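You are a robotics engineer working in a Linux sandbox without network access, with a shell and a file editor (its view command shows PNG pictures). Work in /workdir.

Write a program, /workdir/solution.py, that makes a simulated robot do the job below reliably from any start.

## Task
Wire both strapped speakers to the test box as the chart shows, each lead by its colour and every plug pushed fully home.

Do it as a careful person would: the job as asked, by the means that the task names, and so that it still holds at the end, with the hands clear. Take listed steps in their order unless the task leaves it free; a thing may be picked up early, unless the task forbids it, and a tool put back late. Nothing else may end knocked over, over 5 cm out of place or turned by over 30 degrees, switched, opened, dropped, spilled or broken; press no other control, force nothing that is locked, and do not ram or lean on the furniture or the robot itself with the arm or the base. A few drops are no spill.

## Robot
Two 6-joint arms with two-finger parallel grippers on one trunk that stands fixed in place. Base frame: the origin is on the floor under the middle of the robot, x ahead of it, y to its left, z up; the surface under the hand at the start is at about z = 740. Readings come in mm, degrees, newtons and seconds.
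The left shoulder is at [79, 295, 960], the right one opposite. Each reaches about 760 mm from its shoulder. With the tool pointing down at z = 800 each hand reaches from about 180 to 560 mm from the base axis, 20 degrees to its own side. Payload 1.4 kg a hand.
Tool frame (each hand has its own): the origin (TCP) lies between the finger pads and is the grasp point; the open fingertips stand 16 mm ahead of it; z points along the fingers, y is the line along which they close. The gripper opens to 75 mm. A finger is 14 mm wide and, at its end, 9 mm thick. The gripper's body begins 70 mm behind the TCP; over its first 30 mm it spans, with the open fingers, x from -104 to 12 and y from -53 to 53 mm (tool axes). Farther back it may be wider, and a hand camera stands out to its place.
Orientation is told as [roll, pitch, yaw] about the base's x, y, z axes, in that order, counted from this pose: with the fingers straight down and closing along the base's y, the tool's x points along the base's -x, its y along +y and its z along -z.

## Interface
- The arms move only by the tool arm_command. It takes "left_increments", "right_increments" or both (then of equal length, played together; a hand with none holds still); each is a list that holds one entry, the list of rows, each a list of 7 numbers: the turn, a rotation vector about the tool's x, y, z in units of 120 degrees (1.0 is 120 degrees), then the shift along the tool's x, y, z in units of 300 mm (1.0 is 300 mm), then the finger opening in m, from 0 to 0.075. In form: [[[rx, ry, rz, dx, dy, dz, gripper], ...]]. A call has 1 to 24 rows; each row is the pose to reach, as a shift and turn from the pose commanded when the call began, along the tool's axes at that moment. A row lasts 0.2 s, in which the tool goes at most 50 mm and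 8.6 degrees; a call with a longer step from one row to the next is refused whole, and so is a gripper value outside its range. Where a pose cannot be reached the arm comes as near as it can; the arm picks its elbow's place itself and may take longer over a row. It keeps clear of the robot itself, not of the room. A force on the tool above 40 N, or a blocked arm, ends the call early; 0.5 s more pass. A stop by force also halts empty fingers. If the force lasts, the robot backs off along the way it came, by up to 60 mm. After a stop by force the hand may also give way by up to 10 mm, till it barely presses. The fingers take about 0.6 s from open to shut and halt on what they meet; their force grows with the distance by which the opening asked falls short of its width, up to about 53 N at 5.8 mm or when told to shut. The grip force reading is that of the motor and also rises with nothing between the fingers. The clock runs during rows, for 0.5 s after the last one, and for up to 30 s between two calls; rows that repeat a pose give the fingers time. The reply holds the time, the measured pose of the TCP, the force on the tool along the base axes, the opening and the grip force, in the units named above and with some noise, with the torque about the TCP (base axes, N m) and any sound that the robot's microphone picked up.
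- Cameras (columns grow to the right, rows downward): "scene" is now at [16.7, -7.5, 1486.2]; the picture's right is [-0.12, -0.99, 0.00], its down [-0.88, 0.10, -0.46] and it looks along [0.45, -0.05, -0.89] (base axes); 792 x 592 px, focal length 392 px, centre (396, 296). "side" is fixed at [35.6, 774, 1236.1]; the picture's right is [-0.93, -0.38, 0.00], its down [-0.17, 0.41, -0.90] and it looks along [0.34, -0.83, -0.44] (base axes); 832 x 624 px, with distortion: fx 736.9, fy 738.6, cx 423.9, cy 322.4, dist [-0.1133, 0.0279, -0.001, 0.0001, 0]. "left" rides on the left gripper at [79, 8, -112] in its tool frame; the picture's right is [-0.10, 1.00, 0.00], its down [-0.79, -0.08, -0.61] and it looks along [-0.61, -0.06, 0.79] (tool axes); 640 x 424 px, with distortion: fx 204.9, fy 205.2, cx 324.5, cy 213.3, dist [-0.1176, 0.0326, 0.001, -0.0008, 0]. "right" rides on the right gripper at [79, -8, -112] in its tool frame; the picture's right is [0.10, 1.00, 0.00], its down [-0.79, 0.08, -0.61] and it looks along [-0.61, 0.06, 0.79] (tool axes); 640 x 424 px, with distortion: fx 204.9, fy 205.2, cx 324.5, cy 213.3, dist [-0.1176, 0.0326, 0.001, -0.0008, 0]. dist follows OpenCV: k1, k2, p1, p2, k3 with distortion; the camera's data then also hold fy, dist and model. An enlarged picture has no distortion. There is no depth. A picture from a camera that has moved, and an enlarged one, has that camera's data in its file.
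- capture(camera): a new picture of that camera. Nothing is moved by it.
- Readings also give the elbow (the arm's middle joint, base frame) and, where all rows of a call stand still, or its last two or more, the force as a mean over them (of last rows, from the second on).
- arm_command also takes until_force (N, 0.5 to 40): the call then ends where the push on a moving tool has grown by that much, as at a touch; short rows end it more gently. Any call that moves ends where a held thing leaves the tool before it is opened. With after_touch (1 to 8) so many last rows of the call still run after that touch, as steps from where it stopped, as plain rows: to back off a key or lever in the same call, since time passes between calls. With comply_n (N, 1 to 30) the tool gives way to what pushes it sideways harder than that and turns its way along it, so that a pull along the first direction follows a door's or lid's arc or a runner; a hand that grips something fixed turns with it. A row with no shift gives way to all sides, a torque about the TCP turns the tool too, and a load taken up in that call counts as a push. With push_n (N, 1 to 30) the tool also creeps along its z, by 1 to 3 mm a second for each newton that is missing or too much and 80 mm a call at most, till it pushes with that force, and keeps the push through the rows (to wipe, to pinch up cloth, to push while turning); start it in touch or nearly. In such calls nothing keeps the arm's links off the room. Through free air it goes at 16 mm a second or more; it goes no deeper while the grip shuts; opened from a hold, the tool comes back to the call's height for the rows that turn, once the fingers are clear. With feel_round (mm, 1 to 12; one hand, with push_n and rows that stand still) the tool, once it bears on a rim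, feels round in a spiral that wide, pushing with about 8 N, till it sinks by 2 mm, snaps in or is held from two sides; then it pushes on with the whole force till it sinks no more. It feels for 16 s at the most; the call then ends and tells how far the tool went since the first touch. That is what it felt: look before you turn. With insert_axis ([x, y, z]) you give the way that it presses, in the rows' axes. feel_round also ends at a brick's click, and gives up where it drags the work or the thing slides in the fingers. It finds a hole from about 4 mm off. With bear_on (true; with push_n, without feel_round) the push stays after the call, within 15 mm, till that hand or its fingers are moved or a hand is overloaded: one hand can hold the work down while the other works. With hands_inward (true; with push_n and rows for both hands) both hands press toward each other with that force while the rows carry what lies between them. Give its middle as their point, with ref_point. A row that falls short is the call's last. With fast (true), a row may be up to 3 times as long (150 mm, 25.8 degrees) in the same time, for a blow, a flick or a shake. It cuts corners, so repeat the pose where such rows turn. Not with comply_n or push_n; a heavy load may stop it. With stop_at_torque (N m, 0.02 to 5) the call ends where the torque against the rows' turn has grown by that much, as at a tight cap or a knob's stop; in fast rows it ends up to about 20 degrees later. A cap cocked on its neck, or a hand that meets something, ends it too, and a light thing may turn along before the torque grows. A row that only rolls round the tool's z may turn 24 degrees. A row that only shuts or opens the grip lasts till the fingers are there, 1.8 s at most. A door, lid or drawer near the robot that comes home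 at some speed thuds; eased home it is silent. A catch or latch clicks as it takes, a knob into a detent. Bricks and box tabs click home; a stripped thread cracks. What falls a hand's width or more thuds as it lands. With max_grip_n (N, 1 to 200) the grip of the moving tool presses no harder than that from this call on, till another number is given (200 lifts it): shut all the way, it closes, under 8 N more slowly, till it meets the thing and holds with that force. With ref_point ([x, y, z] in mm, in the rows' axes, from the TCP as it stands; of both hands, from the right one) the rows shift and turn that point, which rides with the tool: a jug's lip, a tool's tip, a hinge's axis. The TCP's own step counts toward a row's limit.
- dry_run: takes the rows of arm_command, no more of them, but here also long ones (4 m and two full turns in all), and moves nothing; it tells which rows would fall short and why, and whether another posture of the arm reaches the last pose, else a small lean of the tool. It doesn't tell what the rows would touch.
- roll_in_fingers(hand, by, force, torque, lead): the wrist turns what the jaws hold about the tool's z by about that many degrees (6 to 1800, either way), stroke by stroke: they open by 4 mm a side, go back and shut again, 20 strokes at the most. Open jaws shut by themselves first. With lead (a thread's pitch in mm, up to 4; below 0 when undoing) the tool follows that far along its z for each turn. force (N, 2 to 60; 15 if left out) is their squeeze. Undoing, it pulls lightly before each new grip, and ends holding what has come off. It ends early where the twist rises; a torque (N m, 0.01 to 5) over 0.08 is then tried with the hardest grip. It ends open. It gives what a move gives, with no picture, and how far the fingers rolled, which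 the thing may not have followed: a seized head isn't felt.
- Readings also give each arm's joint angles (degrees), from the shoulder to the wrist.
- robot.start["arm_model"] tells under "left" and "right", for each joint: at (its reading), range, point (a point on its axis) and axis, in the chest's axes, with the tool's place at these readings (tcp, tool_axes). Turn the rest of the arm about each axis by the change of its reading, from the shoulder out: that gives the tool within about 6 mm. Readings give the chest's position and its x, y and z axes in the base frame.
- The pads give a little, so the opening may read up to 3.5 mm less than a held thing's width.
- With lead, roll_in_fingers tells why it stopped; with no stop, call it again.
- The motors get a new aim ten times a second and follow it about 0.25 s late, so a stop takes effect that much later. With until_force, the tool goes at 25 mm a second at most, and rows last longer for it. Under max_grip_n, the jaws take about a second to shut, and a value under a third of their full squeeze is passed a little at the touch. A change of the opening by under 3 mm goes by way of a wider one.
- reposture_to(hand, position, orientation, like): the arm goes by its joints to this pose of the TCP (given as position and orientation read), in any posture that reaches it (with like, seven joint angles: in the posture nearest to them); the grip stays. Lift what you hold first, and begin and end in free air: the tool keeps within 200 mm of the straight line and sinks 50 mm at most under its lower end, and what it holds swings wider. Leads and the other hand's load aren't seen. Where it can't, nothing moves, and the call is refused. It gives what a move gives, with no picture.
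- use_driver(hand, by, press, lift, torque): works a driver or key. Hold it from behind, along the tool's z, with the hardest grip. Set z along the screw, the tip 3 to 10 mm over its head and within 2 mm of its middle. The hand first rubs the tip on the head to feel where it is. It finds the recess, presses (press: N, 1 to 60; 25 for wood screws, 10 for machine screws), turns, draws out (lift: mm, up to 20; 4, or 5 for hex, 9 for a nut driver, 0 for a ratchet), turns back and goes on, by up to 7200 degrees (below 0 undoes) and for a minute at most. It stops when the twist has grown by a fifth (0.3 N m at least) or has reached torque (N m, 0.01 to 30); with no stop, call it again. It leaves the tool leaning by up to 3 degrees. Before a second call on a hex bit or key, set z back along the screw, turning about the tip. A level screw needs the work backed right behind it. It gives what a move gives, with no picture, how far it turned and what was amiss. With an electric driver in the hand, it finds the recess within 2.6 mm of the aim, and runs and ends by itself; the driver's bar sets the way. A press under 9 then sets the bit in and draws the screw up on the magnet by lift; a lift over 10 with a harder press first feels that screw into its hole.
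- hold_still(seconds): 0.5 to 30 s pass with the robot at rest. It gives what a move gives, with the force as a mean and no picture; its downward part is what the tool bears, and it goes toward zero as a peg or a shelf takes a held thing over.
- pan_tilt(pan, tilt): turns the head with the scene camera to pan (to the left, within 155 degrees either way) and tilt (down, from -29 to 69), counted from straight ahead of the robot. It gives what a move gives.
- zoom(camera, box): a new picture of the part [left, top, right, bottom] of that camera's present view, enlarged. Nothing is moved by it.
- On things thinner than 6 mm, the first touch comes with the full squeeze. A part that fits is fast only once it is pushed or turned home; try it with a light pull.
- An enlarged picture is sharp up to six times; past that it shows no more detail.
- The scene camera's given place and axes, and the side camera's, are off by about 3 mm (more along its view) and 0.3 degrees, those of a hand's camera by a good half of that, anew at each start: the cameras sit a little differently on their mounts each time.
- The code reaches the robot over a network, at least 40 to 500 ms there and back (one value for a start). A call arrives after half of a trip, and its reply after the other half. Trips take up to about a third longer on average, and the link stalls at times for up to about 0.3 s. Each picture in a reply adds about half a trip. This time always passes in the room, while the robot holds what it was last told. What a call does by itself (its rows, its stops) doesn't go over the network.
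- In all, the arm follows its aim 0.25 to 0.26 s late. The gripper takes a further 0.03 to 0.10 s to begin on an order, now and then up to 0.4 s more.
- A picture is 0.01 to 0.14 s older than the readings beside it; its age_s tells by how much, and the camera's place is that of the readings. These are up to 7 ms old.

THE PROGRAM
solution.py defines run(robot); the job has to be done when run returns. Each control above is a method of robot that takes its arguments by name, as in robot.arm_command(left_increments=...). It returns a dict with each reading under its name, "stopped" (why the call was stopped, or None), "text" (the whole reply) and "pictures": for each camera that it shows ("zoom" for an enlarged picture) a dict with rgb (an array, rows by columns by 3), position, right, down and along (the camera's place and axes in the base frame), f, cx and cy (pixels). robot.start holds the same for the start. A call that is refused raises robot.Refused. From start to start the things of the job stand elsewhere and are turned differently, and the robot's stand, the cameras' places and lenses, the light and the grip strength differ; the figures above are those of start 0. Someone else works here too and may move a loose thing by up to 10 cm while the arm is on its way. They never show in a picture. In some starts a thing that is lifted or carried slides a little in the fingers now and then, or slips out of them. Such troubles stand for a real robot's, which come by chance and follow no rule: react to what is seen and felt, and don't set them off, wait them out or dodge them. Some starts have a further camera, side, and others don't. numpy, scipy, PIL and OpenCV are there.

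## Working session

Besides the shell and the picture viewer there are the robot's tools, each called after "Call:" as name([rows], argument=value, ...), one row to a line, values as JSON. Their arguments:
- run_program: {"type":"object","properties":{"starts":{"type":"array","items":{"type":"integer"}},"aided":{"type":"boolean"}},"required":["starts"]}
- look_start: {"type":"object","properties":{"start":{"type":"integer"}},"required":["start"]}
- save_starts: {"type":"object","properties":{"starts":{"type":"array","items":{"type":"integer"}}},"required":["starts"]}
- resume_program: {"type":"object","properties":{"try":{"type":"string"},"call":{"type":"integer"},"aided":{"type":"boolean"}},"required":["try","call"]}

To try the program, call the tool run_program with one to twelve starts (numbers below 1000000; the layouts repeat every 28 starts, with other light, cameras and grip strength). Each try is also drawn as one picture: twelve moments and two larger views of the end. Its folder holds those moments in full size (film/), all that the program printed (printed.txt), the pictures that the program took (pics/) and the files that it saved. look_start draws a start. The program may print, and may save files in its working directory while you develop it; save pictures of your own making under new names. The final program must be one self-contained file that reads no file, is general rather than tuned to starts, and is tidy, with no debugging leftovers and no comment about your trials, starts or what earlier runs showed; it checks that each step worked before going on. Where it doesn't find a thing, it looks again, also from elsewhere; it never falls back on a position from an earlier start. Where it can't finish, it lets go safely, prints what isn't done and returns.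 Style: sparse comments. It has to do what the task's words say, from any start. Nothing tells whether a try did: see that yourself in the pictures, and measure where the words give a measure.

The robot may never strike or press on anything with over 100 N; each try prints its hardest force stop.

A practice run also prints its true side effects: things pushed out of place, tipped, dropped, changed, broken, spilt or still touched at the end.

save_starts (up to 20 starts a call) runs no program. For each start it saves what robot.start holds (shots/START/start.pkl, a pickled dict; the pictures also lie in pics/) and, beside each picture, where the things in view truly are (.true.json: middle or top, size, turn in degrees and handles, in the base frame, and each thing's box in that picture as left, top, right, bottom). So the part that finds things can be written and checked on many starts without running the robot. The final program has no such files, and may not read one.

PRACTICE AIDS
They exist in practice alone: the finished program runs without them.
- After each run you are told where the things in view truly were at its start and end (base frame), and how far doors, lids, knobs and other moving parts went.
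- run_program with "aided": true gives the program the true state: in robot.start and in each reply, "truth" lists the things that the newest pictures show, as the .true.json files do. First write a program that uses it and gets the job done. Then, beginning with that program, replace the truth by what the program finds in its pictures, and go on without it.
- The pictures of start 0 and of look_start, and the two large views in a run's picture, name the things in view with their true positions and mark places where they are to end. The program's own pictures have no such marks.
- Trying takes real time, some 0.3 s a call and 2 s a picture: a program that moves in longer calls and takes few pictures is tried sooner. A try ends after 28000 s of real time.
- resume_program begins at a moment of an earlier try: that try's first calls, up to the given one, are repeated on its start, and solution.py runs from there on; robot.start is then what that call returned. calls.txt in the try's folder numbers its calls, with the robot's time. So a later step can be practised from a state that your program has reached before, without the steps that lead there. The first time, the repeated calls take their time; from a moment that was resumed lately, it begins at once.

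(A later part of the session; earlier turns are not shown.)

```bash
cd /workdir; ls; tail -5 /tmp/mon.txt; wc -l src/*.py
```

```text
build.py
dv.py
exp
heldset.pkl
layouts.pkl
mont.py
pics
pics.py
runs
shots
show.py
solution.py
src
src_v1
start0
sumlog.py
t1.py
t10.py
t11.py
t12.py
t13.py
t14.py
t15.py
t16.py
t17.py
t2.py
t3.py
t4.py
t5.py
t6.py
t7.py
t8.py
t9.py
tt.py
viz
13:51:07 487 3499 5 0.27
13:52:07 516 3470 5 0.10
13:53:07 515 3471 5 0.07
13:54:07 359 3628 2 0.06
13:55:07 373 3613 1 0.02
  133 src/a_geom.py
  181 src/b_bench.py
  201 src/c_plug.py
  243 src/d_arm.py
  144 src/e_grip.py
  519 src/f_task.py
    9 src/y_run.py
   44 src/z_dev.py
 1474 total
```

```bash
cd /workdir; cat src/a_geom.py src/d_arm.py src/e_grip.py
```

```text
"""Wire two speakers to a test box as the chart shows.

Lengths are in mm, angles in degrees, places in the robot's base frame.
"""
import functools
import itertools
from dataclasses import dataclass, replace

import cv2
import numpy as np
from scipy import ndimage
from scipy.optimize import least_squares
from scipy.spatial import ConvexHull
from scipy.spatial.transform import Rotation

UP = np.array([0.0, 0.0, 1.0])
TOOL_DOWN = np.diag([-1.0, 1.0, -1.0])


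# ---------------------------------------------------------------- geometry

def turn(vector):
    return cv2.Rodrigues(np.radians(np.asarray(vector, float)))[0]


def turn_vector(matrix):
    return Rotation.from_matrix(matrix).as_rotvec(degrees=True)


def frame(yaw, rise=0.0, roll=0.0):
    """Axes (ahead, left, up) of a thing that points along yaw and rises by rise."""
    return Rotation.from_euler("ZYX", [yaw, -rise, roll], degrees=True).as_matrix()


def heading(vector):
    return float(np.degrees(np.arctan2(vector[1], vector[0])))


def wrap(angle):
    return (angle + 180.0) % 360.0 - 180.0


def unit(vector):
    return vector / np.linalg.norm(vector, axis=-1, keepdims=True)


def circle(count):
    angles = np.arange(count) * 2 * np.pi / count
    return np.stack([np.cos(angles), np.sin(angles)], -1)


class Pose:
    """A place p with axes R; a * b chains two poses, a(x) maps points."""

    def __init__(self, p=(0, 0, 0), R=np.eye(3)):
        self.p = np.array(p, float)
        self.R = np.array(R, float)

    def __call__(self, points):
        return np.asarray(points, float) @ self.R.T + self.p

    def __mul__(self, other):
        return Pose(self(other.p), self.R @ other.R)

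    def inverse(self):
        return Pose(-self.R.T @ self.p, self.R.T)

    def shifted(self, offset):
        return Pose(self.p + offset, self.R)

    def nudged(self, step):
        """Shifted by step[:3] and turned by step[3:], both along its own axes."""
        return self * Pose(step[:3], turn(step[3:]))

    def toward(self, other, share):
        return Pose(self.p + share * (other.p - self.p),
                    self.R @ turn(share * turn_vector(self.R.T @ other.R)))

    def gap(self, other):
        return np.linalg.norm(other.p - self.p), np.linalg.norm(turn_vector(self.R.T @ other.R))


class View:
    """A picture with its camera model."""

    def __init__(self, data):
        self.rgb = np.asarray(data["rgb"], np.float32)
        self.size = np.array(self.rgb.shape[1::-1], float)
        axes = np.stack([data["right"], data["down"], data["along"]], 1)
        self.pose = Pose(data["position"], Rotation.from_matrix(axes).as_matrix())
        self.f = np.array([data["f"], data.get("fy", data["f"])], float)
        self.c = np.array([data["cx"], data["cy"]], float)
        self.dist = data.get("dist")

    def project(self, points):
        local = (np.asarray(points, float) - self.pose.p) @ self.pose.R
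        n = local[..., :2] / np.maximum(local[..., 2:], 1e-3)
        if self.dist is not None:
            k1, k2, p1, p2, k3 = self.dist
            u, v = n[..., 0], n[..., 1]
            r = np.minimum(u * u + v * v, 25.0)
            gain = 1 + r * (k1 + r * (k2 + r * k3))
            n = np.stack([u * gain + 2 * p1 * u * v + p2 * (r + 2 * u * u),
                          v * gain + p1 * (r + 2 * v * v) + 2 * p2 * u * v], -1)
        return n * self.f + self.c

    def inside(self, pixels, margin=0.0):
        return np.all((pixels >= margin) & (pixels <= self.size - 1 - margin), -1)

    def box_around(self, points):
        pixels = self.project(points)
        low, high = np.maximum(pixels.min(0), 0), np.minimum(pixels.max(0), self.size)
        return [int(round(v)) for v in (*low, *high)]

    def box_at(self, point, times):
        half = self.size / times / 2
        middle = np.clip(self.project(point), half, self.size - half)
        return [int(round(v)) for v in (*(middle - half), *(middle + half))]


def sample(image, pixels):
    """Bilinear values of an image at pixels of any shape."""
    flat = np.clip(pixels, -10, 5000).astype(np.float32).reshape(-1, 2)
    padded = np.resize(flat, (-(-len(flat) // 512), 512, 2))
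    values = cv2.remap(image, padded, None, cv2.INTER_LINEAR, borderMode=cv2.BORDER_REPLICATE)
    tail = image.shape[2:]
    return values.reshape(-1, *tail)[:len(flat)].reshape(pixels.shape[:-1] + tail)


def grid(first, second, third):
    return np.squeeze(np.stack(np.meshgrid(first, second, third, indexing="ij"), -1).astype(float))


# ---------------------------------------------------------------- arms

JOINTS = [0, 1, 3, 4, 5, 6]
STICTION = np.array([0.2, 0.6, 0.42, 0.4, 0.35, 0.3])
STIFFNESS = np.array([80.0, 80.0, 80.0, 10.0, 10.0, 10.0]) * 1000
# How far the readings may be off: joint zeros, joint play, the wrist's seat, the base, sag.
ZEROS, PLAY, SEAT, BASE, SAG = slice(0, 6), slice(6, 12), slice(12, 18), slice(18, 21), slice(21, 23)
ERROR_SIZES = np.r_[[0.7, 1.5, 1.2, 1.8, 1.8, 1.8], [0.12, 0.08, 0.08, 0.15, 0.25, 0.25],
                    [2.5] * 3, [0.25] * 3, [5.0] * 3, [0.6, 0.4]]


class Blocked(Exception):
    """A move couldn't be made as planned."""


def tool(yaw, tilt):
    """Axes of a hand that faces yaw, its fingers raised by tilt from straight down."""
    return frame(yaw, tilt) @ TOOL_DOWN


class Chain:
    """Kinematics of one arm."""

    def __init__(self, model, chest):
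        self.home = np.array(model["at"])[JOINTS]
        self.limits = np.array(model["range"])[JOINTS].T
        self.points = chest(np.array(model["point"])[JOINTS])
        self.axes = unit(np.array(model["axis"], float)[JOINTS]) @ chest.R.T
        self.tip = chest * Pose(model["tcp"], Rotation.from_matrix(np.array(model["tool_axes"]).T).as_matrix())

    def links(self, q):
        pose, points, axes = Pose(), [], []
        for point, axis, angle in zip(self.points, self.axes, q - self.home):
            points.append(pose(point))
            axes.append(pose.R @ axis)
            swing = turn(axis * angle)
            pose = pose * Pose(point - swing @ point, swing)
        return pose * self.tip, np.array(points), np.array(axes)

    def forward(self, q, errors=None):
        pose, points, axes = self.links(q)
        if errors is not None:
            bent = q + errors[ZEROS] + errors[PLAY]
            bent[1:3] += errors[SAG] * (np.cross(UP, points[5] - points[1:3]) * axes[1:3]).sum(1) / 300
            pose = self.links(bent)[0].nudged(errors[SEAT]).shifted(errors[BASE])
        return pose, np.r_[np.cross(axes, pose.p - points).T, 200 * axes.T]

    def solve(self, target, q, errors=None, margin=0.0):
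        """Joint angles for a pose, and by how many mm they miss it."""
        for _ in range(40):
            pose, slopes = self.forward(q, errors)
            miss = np.r_[target.p - pose.p, 200 * np.radians(turn_vector(target.R @ pose.R.T))]
            step = np.degrees(np.linalg.solve(slopes.T @ slopes + 30 * np.eye(6), slopes.T @ miss))
            before = q
            q = np.clip(q + step * 25 / max(25, np.abs(step).max()),
                        self.limits[0] + margin, self.limits[1] - margin)
            if np.abs(q - before).max() < 0.003:
                break
        return q, np.linalg.norm(miss)

    def allows(self, poses, zeros, elbow):
        """For many poses at once: whether the joints reach each, with the elbow bent by that much at least."""
        places, axes = np.array([pose.p for pose in poses]), np.array([pose.R for pose in poses])
        low, high = self.limits[0] + zeros + 3, self.limits[1] + zeros - 3
        low[2], high[2] = elbow, 168
        q = np.tile(self.home, (len(poses), 1))
        for _ in range(18):
            R, p, lines = np.tile(np.eye(3), (len(q), 1, 1)), np.zeros((len(q), 3)), []
            for point, axis, angles in zip(self.points, self.axes, (q - self.home).T):
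                lines.append((p + R @ point, R @ axis))
                R = R @ Rotation.from_rotvec(np.outer(angles, axis), degrees=True).as_matrix()
                p = lines[-1][0] - R @ point
            tip, twist = p + R @ self.tip.p, Rotation.from_matrix(axes @ (R @ self.tip.R).transpose(0, 2, 1))
            miss = np.c_[places - tip, 200 * twist.as_rotvec()]
            slopes = np.stack([np.c_[np.cross(axis, tip - point), 200 * axis] for point, axis in lines], 1)
            step = np.degrees(np.linalg.solve(slopes @ slopes.transpose(0, 2, 1) + 30 * np.eye(6),
                                              slopes @ miss[..., None])[..., 0])
            q = np.clip(q + step * 25 / np.maximum(25, np.abs(step).max(1, keepdims=True)), low, high)
        return np.linalg.norm(miss, axis=1) < 1.0


class Arm:
    """One arm, moved in true poses: what its camera sees corrects its readings."""

    def __init__(self, robot, side):
        self.robot, self.side = robot, side
        self.sign = 1 if side == "left" else -1
        start = robot.start
        self.chain = Chain(start["arm_model"][side], Pose(start["chest position"], np.array(start["chest axes"]).T))
        self.errors, self.doubt = np.zeros(len(ERROR_SIZES)), np.diag(ERROR_SIZES ** 2)
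        self.heard = ""
        self.read(start)
        self.aim, self.q_seen, self.opening = self.reading, self.q, min(self.width, 75.0)
        self.lens = View(start["pictures"][side]) if side in start["pictures"] else self.picture()
        self.mount = self.reading.inverse() * self.lens.pose

    def read(self, reply):
        turned = Rotation.from_euler("xyz", reply[self.side + "_orientation"], degrees=True).as_matrix()
        self.reading = Pose(reply[self.side + "_position"], turned @ TOOL_DOWN)
        self.angles = [float(angle) for angle in reply[self.side + "_joint angles"]]
        self.q = self.chain.solve(self.reading, np.array(self.angles)[JOINTS])[0]
        self.width, self.force = reply[self.side + "_width"], reply[self.side + "_ft_force"]
        self.heard += reply.get("heard", "")

    @property
    def pose(self):
        return self.chain.forward(self.q, self.errors)[0]

    def reach(self, poses, elbow=15.0):
        return self.chain.allows(poses, self.errors[ZEROS], elbow)

    def reaches(self, *poses, elbow=15.0):
        return self.reach(poses, elbow).all()

    def can_go(self, *poses):
        """Whether the robot lets the arm pass through these poses from where it is."""
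        q, aims = self.q, []
        for pose in poses:
            q = self.chain.solve(pose, q, self.errors)[0]
            aims.append(self.chain.forward(q)[0])
        return "fall short" not in self.robot.dry_run(**self.rows(aims))["text"]

    def rows(self, aims):
        steps = [self.aim.inverse() * aim for aim in aims]
        rows = [[*map(float, turn_vector(s.R) / 120), *map(float, s.p / 300), self.opening / 1000] for s in steps]
        return {self.side + "_increments": [rows]}

    def command(self, aims, **options):
        """Send the tool through these commanded poses in one call. Returns why it stopped, if it did."""
        reply = self.robot.arm_command(**self.rows(aims), **options)
        self.read(reply)
        trouble = reply["stopped"] or ("out of reach" if "out of reach" in reply["text"] else None)
        self.aim = self.reading if trouble else aims[-1]
        note_move(self, reply, options)  #dev
        return trouble

    def relax(self, shift=(0, 0, 0)):
        """Take all load off the joints and make the commanded pose known again."""
        target = self.reading.shifted(shift)
        orientation = Rotation.from_matrix(target.R @ TOOL_DOWN).as_euler("xyz", degrees=True)
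        reply = self.robot.reposture_to(hand=self.side, position=target.p.tolist(),
                                        orientation=orientation.tolist(), like=self.angles)
        self.read(reply)
        self.aim = self.reading if reply["stopped"] else target
        note_move(self, reply, 'relax')  #dev

    def go(self, *targets, pace=30.0):
        """Move in straight lines, pace mm a row, leading each joint by its friction."""
        pose, q, aims = self.pose, self.q, [self.aim]
        lead = self.chain.solve(self.aim, q)[0] - q
        for target in targets:
            distance, angle = pose.gap(target)
            count = int(max(distance / pace, angle / 5.5)) + 1
            for k in range(1, count + 1):
                before = q
                q, miss = self.chain.solve(pose.toward(target, k / count), q, self.errors)
                lead = np.clip(lead + 4 * (q - before), np.minimum(-STICTION, lead), np.maximum(STICTION, lead))
                last, aim = aims[-1], self.chain.forward(q + lead)[0]
                parts = int(max(np.divide(last.gap(aim), (48.0, 8.3)))) + 1
                aims += [last.toward(aim, (i + 1) / parts) for i in range(parts)]
            pose = target
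        for first in range(1, len(aims), 24):
            trouble = self.command(aims[first:first + 24])
            if trouble:
                raise Blocked(f"the {self.side} arm was stopped: {trouble}")

    def bracing(self, point, force):
        """How far each soft joint must be led to bear a force at point without giving way."""
        pose, slopes = self.chain.forward(self.q, self.errors)
        return np.degrees(np.r_[force, np.cross(point - pose.p, force) / 200] @ slopes / STIFFNESS)

    def press(self, target, point, force):
        """Step toward target and add a light force at point."""
        step = self.chain.solve(target, self.q, self.errors)[0] - self.q + self.bracing(point, force)
        q = self.chain.solve(self.aim, self.q)[0]
        parts = int(np.abs(step).max() / 1.5) + 1
        return self.command([self.chain.forward(q + step * (k + 1) / parts)[0] for k in range(parts)])

    def push(self, point, axis, force, added):
        """Creep along axis till the push is force; the joints are braced for what is added."""
        q, step = self.chain.solve(self.aim, self.q)[0], self.bracing(point, axis * added)
        axis = self.reading.R @ self.pose.R.T @ axis
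        aims = [self.chain.forward(q + step * min(1, k / 5))[0] for k in range(1, 17)]
        aims = [aim.shifted(axis * ((self.aim.p - aim.p) @ axis)) for aim in aims]
        return self.command(aims, push_n=force, insert_axis=(axis @ self.aim.R).tolist())

    def settle(self, target, within=0.7, tries=3):
        for _ in range(tries):
            distance, angle = self.pose.gap(target)
            if distance < within and angle < within:
                break
            self.go(target)

    def lower(self, target, beyond=0):
        """Go down to target, and on by up to beyond; stop and rest where something bears. True if so."""
        for depth in range(0, beyond + 1, 2):
            goal, stopped = target.shifted(-UP * depth), False
            try:
                self.go(goal, pace=8)
            except Blocked:
                stopped = True
            if stopped or (self.force[2] > 9 and self.pose.p[2] > goal.p[2] + 1):
                self.relax()
                return True
        return False

    def grip(self, opening):
        self.opening = opening
        if self.command([self.aim] * 3):
            self.command([self.aim] * 3)

    def picture(self, box=None):
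        if box is None:
            return View(self.robot.capture(camera=self.side)["pictures"][self.side])
        return View(self.robot.zoom(camera=self.side, box=box)["pictures"]["zoom"])

    def look(self, point=None, times=1.0):
        """A picture from the hand, enlarged about a point if one is given, with its true pose."""
        self.lens.pose = self.pose * self.mount
        view = self.picture(None if point is None else self.lens.box_at(point, times))
        view.pose = self.pose * self.mount
        return view

    def learn(self, view, points, pixels, noise):
        """Update the arm's errors from known points seen in its newest picture (a Kalman step)."""
        keep = np.ones(len(self.errors))
        keep[PLAY] = np.exp(-np.abs(self.q - self.q_seen) / 3)
        expected = self.errors * keep
        doubt = self.doubt * np.outer(keep, keep) + np.diag((1 - keep ** 2) * ERROR_SIZES ** 2)
        root = np.linalg.cholesky(doubt)

        def misses(step):
            view.pose = self.chain.forward(self.q, expected + root @ step)[0] * self.mount
            miss = (view.project(points) - pixels) / np.reshape(noise, (-1, 1))
            return np.r_[(miss / (1 + (miss ** 2).sum(1, keepdims=True) / 9) ** 0.25).ravel(), step]

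        fit = least_squares(misses, np.zeros(len(expected)), method="lm", max_nfev=600)
        self.errors, self.q_seen = expected + root @ fit.x, self.q
        self.doubt = root @ np.linalg.inv(fit.jac.T @ fit.jac) @ root.T
        view.pose = self.pose * self.mount
        note("learn", len(points), "cost %.1f" % (2 * fit.cost), "step %.1f" % (fit.x @ fit.x), np.abs(view.project(points) - pixels).max().round(2), self.errors.round(1))  #dev


# ---------------------------------------------------------------- grips and free room

FINGER = np.array([[7, 16], [-7, 16], [-32, 6], [-51, -12], [-75, -50], [-98, -53], [-98, -70], [12, -70]], float)
PAD = np.array([0.0, 0.0, 12.0])
PLATE_X = 138.0
CORD_PLACES = (-34, -52, -76, -106)


def loop_points(corners, step=4.0):
    corners = np.asarray(corners, float)
    return np.concatenate([np.linspace(a, b, int(np.linalg.norm(b - a) / step) + 1, endpoint=False)
                           for a, b in zip(corners, np.roll(corners, -1, 0))])


@functools.lru_cache(None)
def hand_points(opening):
    """Points on the edges of the fingers, the gripper's body, its camera and the wrist."""
    def slices(edge, ys):
        return [np.c_[edge[:, 0], y + 0 * edge[:, 0], edge[:, 1]] for y in ys]

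    finger = loop_points(FINGER)
    thickness = np.interp(finger[:, 1], [-50, 16], [15.5, 9])
    return np.concatenate(
        slices(finger, [sign * (opening / 2 + k * thickness) for sign in (1, -1) for k in (0, 0.5, 1)])
        + slices(loop_points([[12, -70], [-104, -70], [-104, -100], [12, -100]], 8), np.linspace(-52, 52, 11))
        + slices([79, -112] + 16 * circle(12), np.linspace(-21, 21, 5))
        + slices(loop_points([[35, -100], [-35, -100], [-35, -200], [35, -200]], 15), (-35, 0, 35)))


@dataclass(frozen=True)
class Grip:
    """How the open hand stands to a lying plug before it shuts, on its body or on the cord behind it."""
    tilt: float = 46.0
    roll: float = 0.0
    swing: float = 0.0
    opening: float = 34.0
    aside: float = 0.0
    ahead: float = -9.0
    rise: float = 0.0

    def pose(self):
        axes = frame(self.swing, 0, self.roll) @ tool(0, self.tilt)
        place = np.array([self.ahead, self.aside, 0]) - axes @ PAD
        place[2] = 1.2 + self.rise - BODY[2] - (hand_points(self.opening) @ axes[2]).min()
        return Pose(place, axes)

    @property
    def held(self):
        """The plug's pose in the hand once the fingers have drawn it straight."""
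        return replace(self, swing=180 * round(self.swing / 180), aside=0).pose.inverse()

    @property
    def on_cord(self):
        return self.ahead in CORD_PLACES

    @property
    def fits_socket(self):
        """Only a level hand, far back on the plug, stays off the device's front."""
        return replace(self, opening=Grip.opening, rise=0) == Grip()

    @property
    def cost(self):
        place = 0.4 - self.ahead / 120 if self.on_cord else abs(self.ahead + 3) / 40
        return (place + 0.6 * (not self.fits_socket) + (46 - self.tilt) / 150 + abs(self.roll) / 14 + self.rise / 14
                + abs(self.aside) / 15 + min(abs(self.swing) / 30, 1.2) + 0.2 * (self.opening < 30))


def all_grips():
    spans = [(34, 0), (25, 0), (50, 9), (50, -9), (75, 24), (75, -24)]
    grips = [Grip(tilt, roll, swing, opening, aside, ahead, rise)
             for tilt, (roll, rise), swing, (opening, aside), ahead
             in itertools.product((46, 23, 0), [(0, 0), (0, 5), (9, 0), (-9, 0), (17, 0), (-17, 0)],
                                  (0, 20, -20, 180), spans, (-9, -2, 7))
             if (opening + 9) * np.sin(np.radians(abs(roll))) < 10]
    return grips + [Grip(tilt, 0, swing, opening, 0, ahead) for tilt, swing, opening, ahead
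                    in itertools.product((46, 23, 0), (0, 180), (20, 13), CORD_PLACES)]


GRIPS = all_grips()


class Ground:
    """A map of the table: how high things stand on it and where cords lie."""
    XS, YS = np.arange(100.0, 760.0, 2), np.arange(-640.0, 640.0, 2)

    def __init__(self, bench, seated, loose, sights):
        plane = grid(self.XS, self.YS, TABLE_Z + 3)
        x, y, _ = np.moveaxis(bench.pose.inverse()(plane), -1, 0)
        heights = 160.0 * (plane[..., 0] < PLATE_X)
        along = bench.along
        for left, right, top in ((along[0] + 45, along[1] - 45, 92), (155, -155, 98),
                                 (along[8] + 55, along[9] - 55, 102)):
            heights[(x > 0) & (y < left) & (y > right)] = top
        self.leads = {colour: np.zeros(heights.shape, np.float32) for colour in COLOURS}
        for (view, masks), colour in itertools.product(sights, COLOURS):
            mask, pixels = masks[colour][..., 0].copy(), view.project(plane)
            for plug in loose[colour]:
                outline = view.project(plug(PLUG_PARTS[0] * [1.1, 1.2, 1.2])).round().astype(np.int32)
                cv2.fillConvexPoly(mask, cv2.convexHull(outline), 0)
            seen = sample(mask, pixels) * (view.inside(pixels) & (heights == 0))
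            self.leads[colour] = np.maximum(self.leads[colour], seen)
        for index in seated:
            heights = np.maximum(heights, np.interp(-x, [42, 110], [55, 0]) * (np.abs(y - along[index]) < 8))
        self.plugs = np.zeros(heights.shape, np.float32)
        for plug in sum(loose.values(), []):
            self.plugs[np.all(np.abs(plug.inverse()(plane)) < BODY + 1.5, -1)] = 2 * BODY[2]
        self.litter = np.max(list(self.leads.values()), 0) + 0.4 * self.plugs
        self.tight = np.maximum(ndimage.maximum_filter(heights, 3), self.plugs).astype(np.float32)
        self.roomy = np.maximum(ndimage.maximum_filter(heights * 1.04, 7), self.plugs).astype(np.float32)

    def at(self, layer, points):
        return sample(layer, (points[..., 1::-1] - [self.YS[0], self.XS[0]]) / 2)

    def clears(self, layer, pose, opening):
        points = pose(hand_points(opening))
        return np.all(points[:, 2] - TABLE_Z >= self.at(layer, points))

    def clutter(self, plugs, grip):
        """Area of cord, in square centimetres, that the fingers would sweep at each plug; other plugs count more."""
        length, free = (6, 5) if grip.on_cord else (10, 9.5)
        span = np.arange(-grip.opening / 2 - 10, grip.opening / 2 + 10.1, 2) + grip.aside
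        patch = grid(np.arange(-length, length + 0.1, 2) + grip.ahead, span[np.abs(span) > free], 0).reshape(-1, 3)
        return 0.04 * self.at(self.litter, np.array([plug(patch) for plug in plugs])).sum(-1)

    def crossed(self, colour, plug):
        """Whether another lead lies across the plug."""
        points = plug(grid(np.arange(-22, 23, 2), [-3, 0, 3], 0))
        return sum(self.at(self.leads[other], points).mean() for other in COLOURS if other != colour) > 0.06

    def handles(self, colour, plug):
        """Follow a plug's cord. For each place on it: where the plug would be if the cord ran straight."""
        pose, bends, found = plug * Pose([-28, 0, 0]), np.arange(-28, 29, 4), {}
        strip = grid(-np.arange(2, 15, 2), [-1.2, 0, 1.2], 0)
        for place in range(-34, min(CORD_PLACES) - 1, -6):
            options = [pose * Pose(R=frame(bend)) for bend in bends]
            shares = self.at(self.leads[colour], np.array([option(strip) for option in options])).mean((1, 2))
            best = np.argmax(shares - np.abs(bends) / 150)
            pose = options[best] * Pose([-6, 0, 0])
            if place in CORD_PLACES and shares[best] > 0.55:
                found[place] = pose * Pose([-place, 0, 0])
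        return found
```

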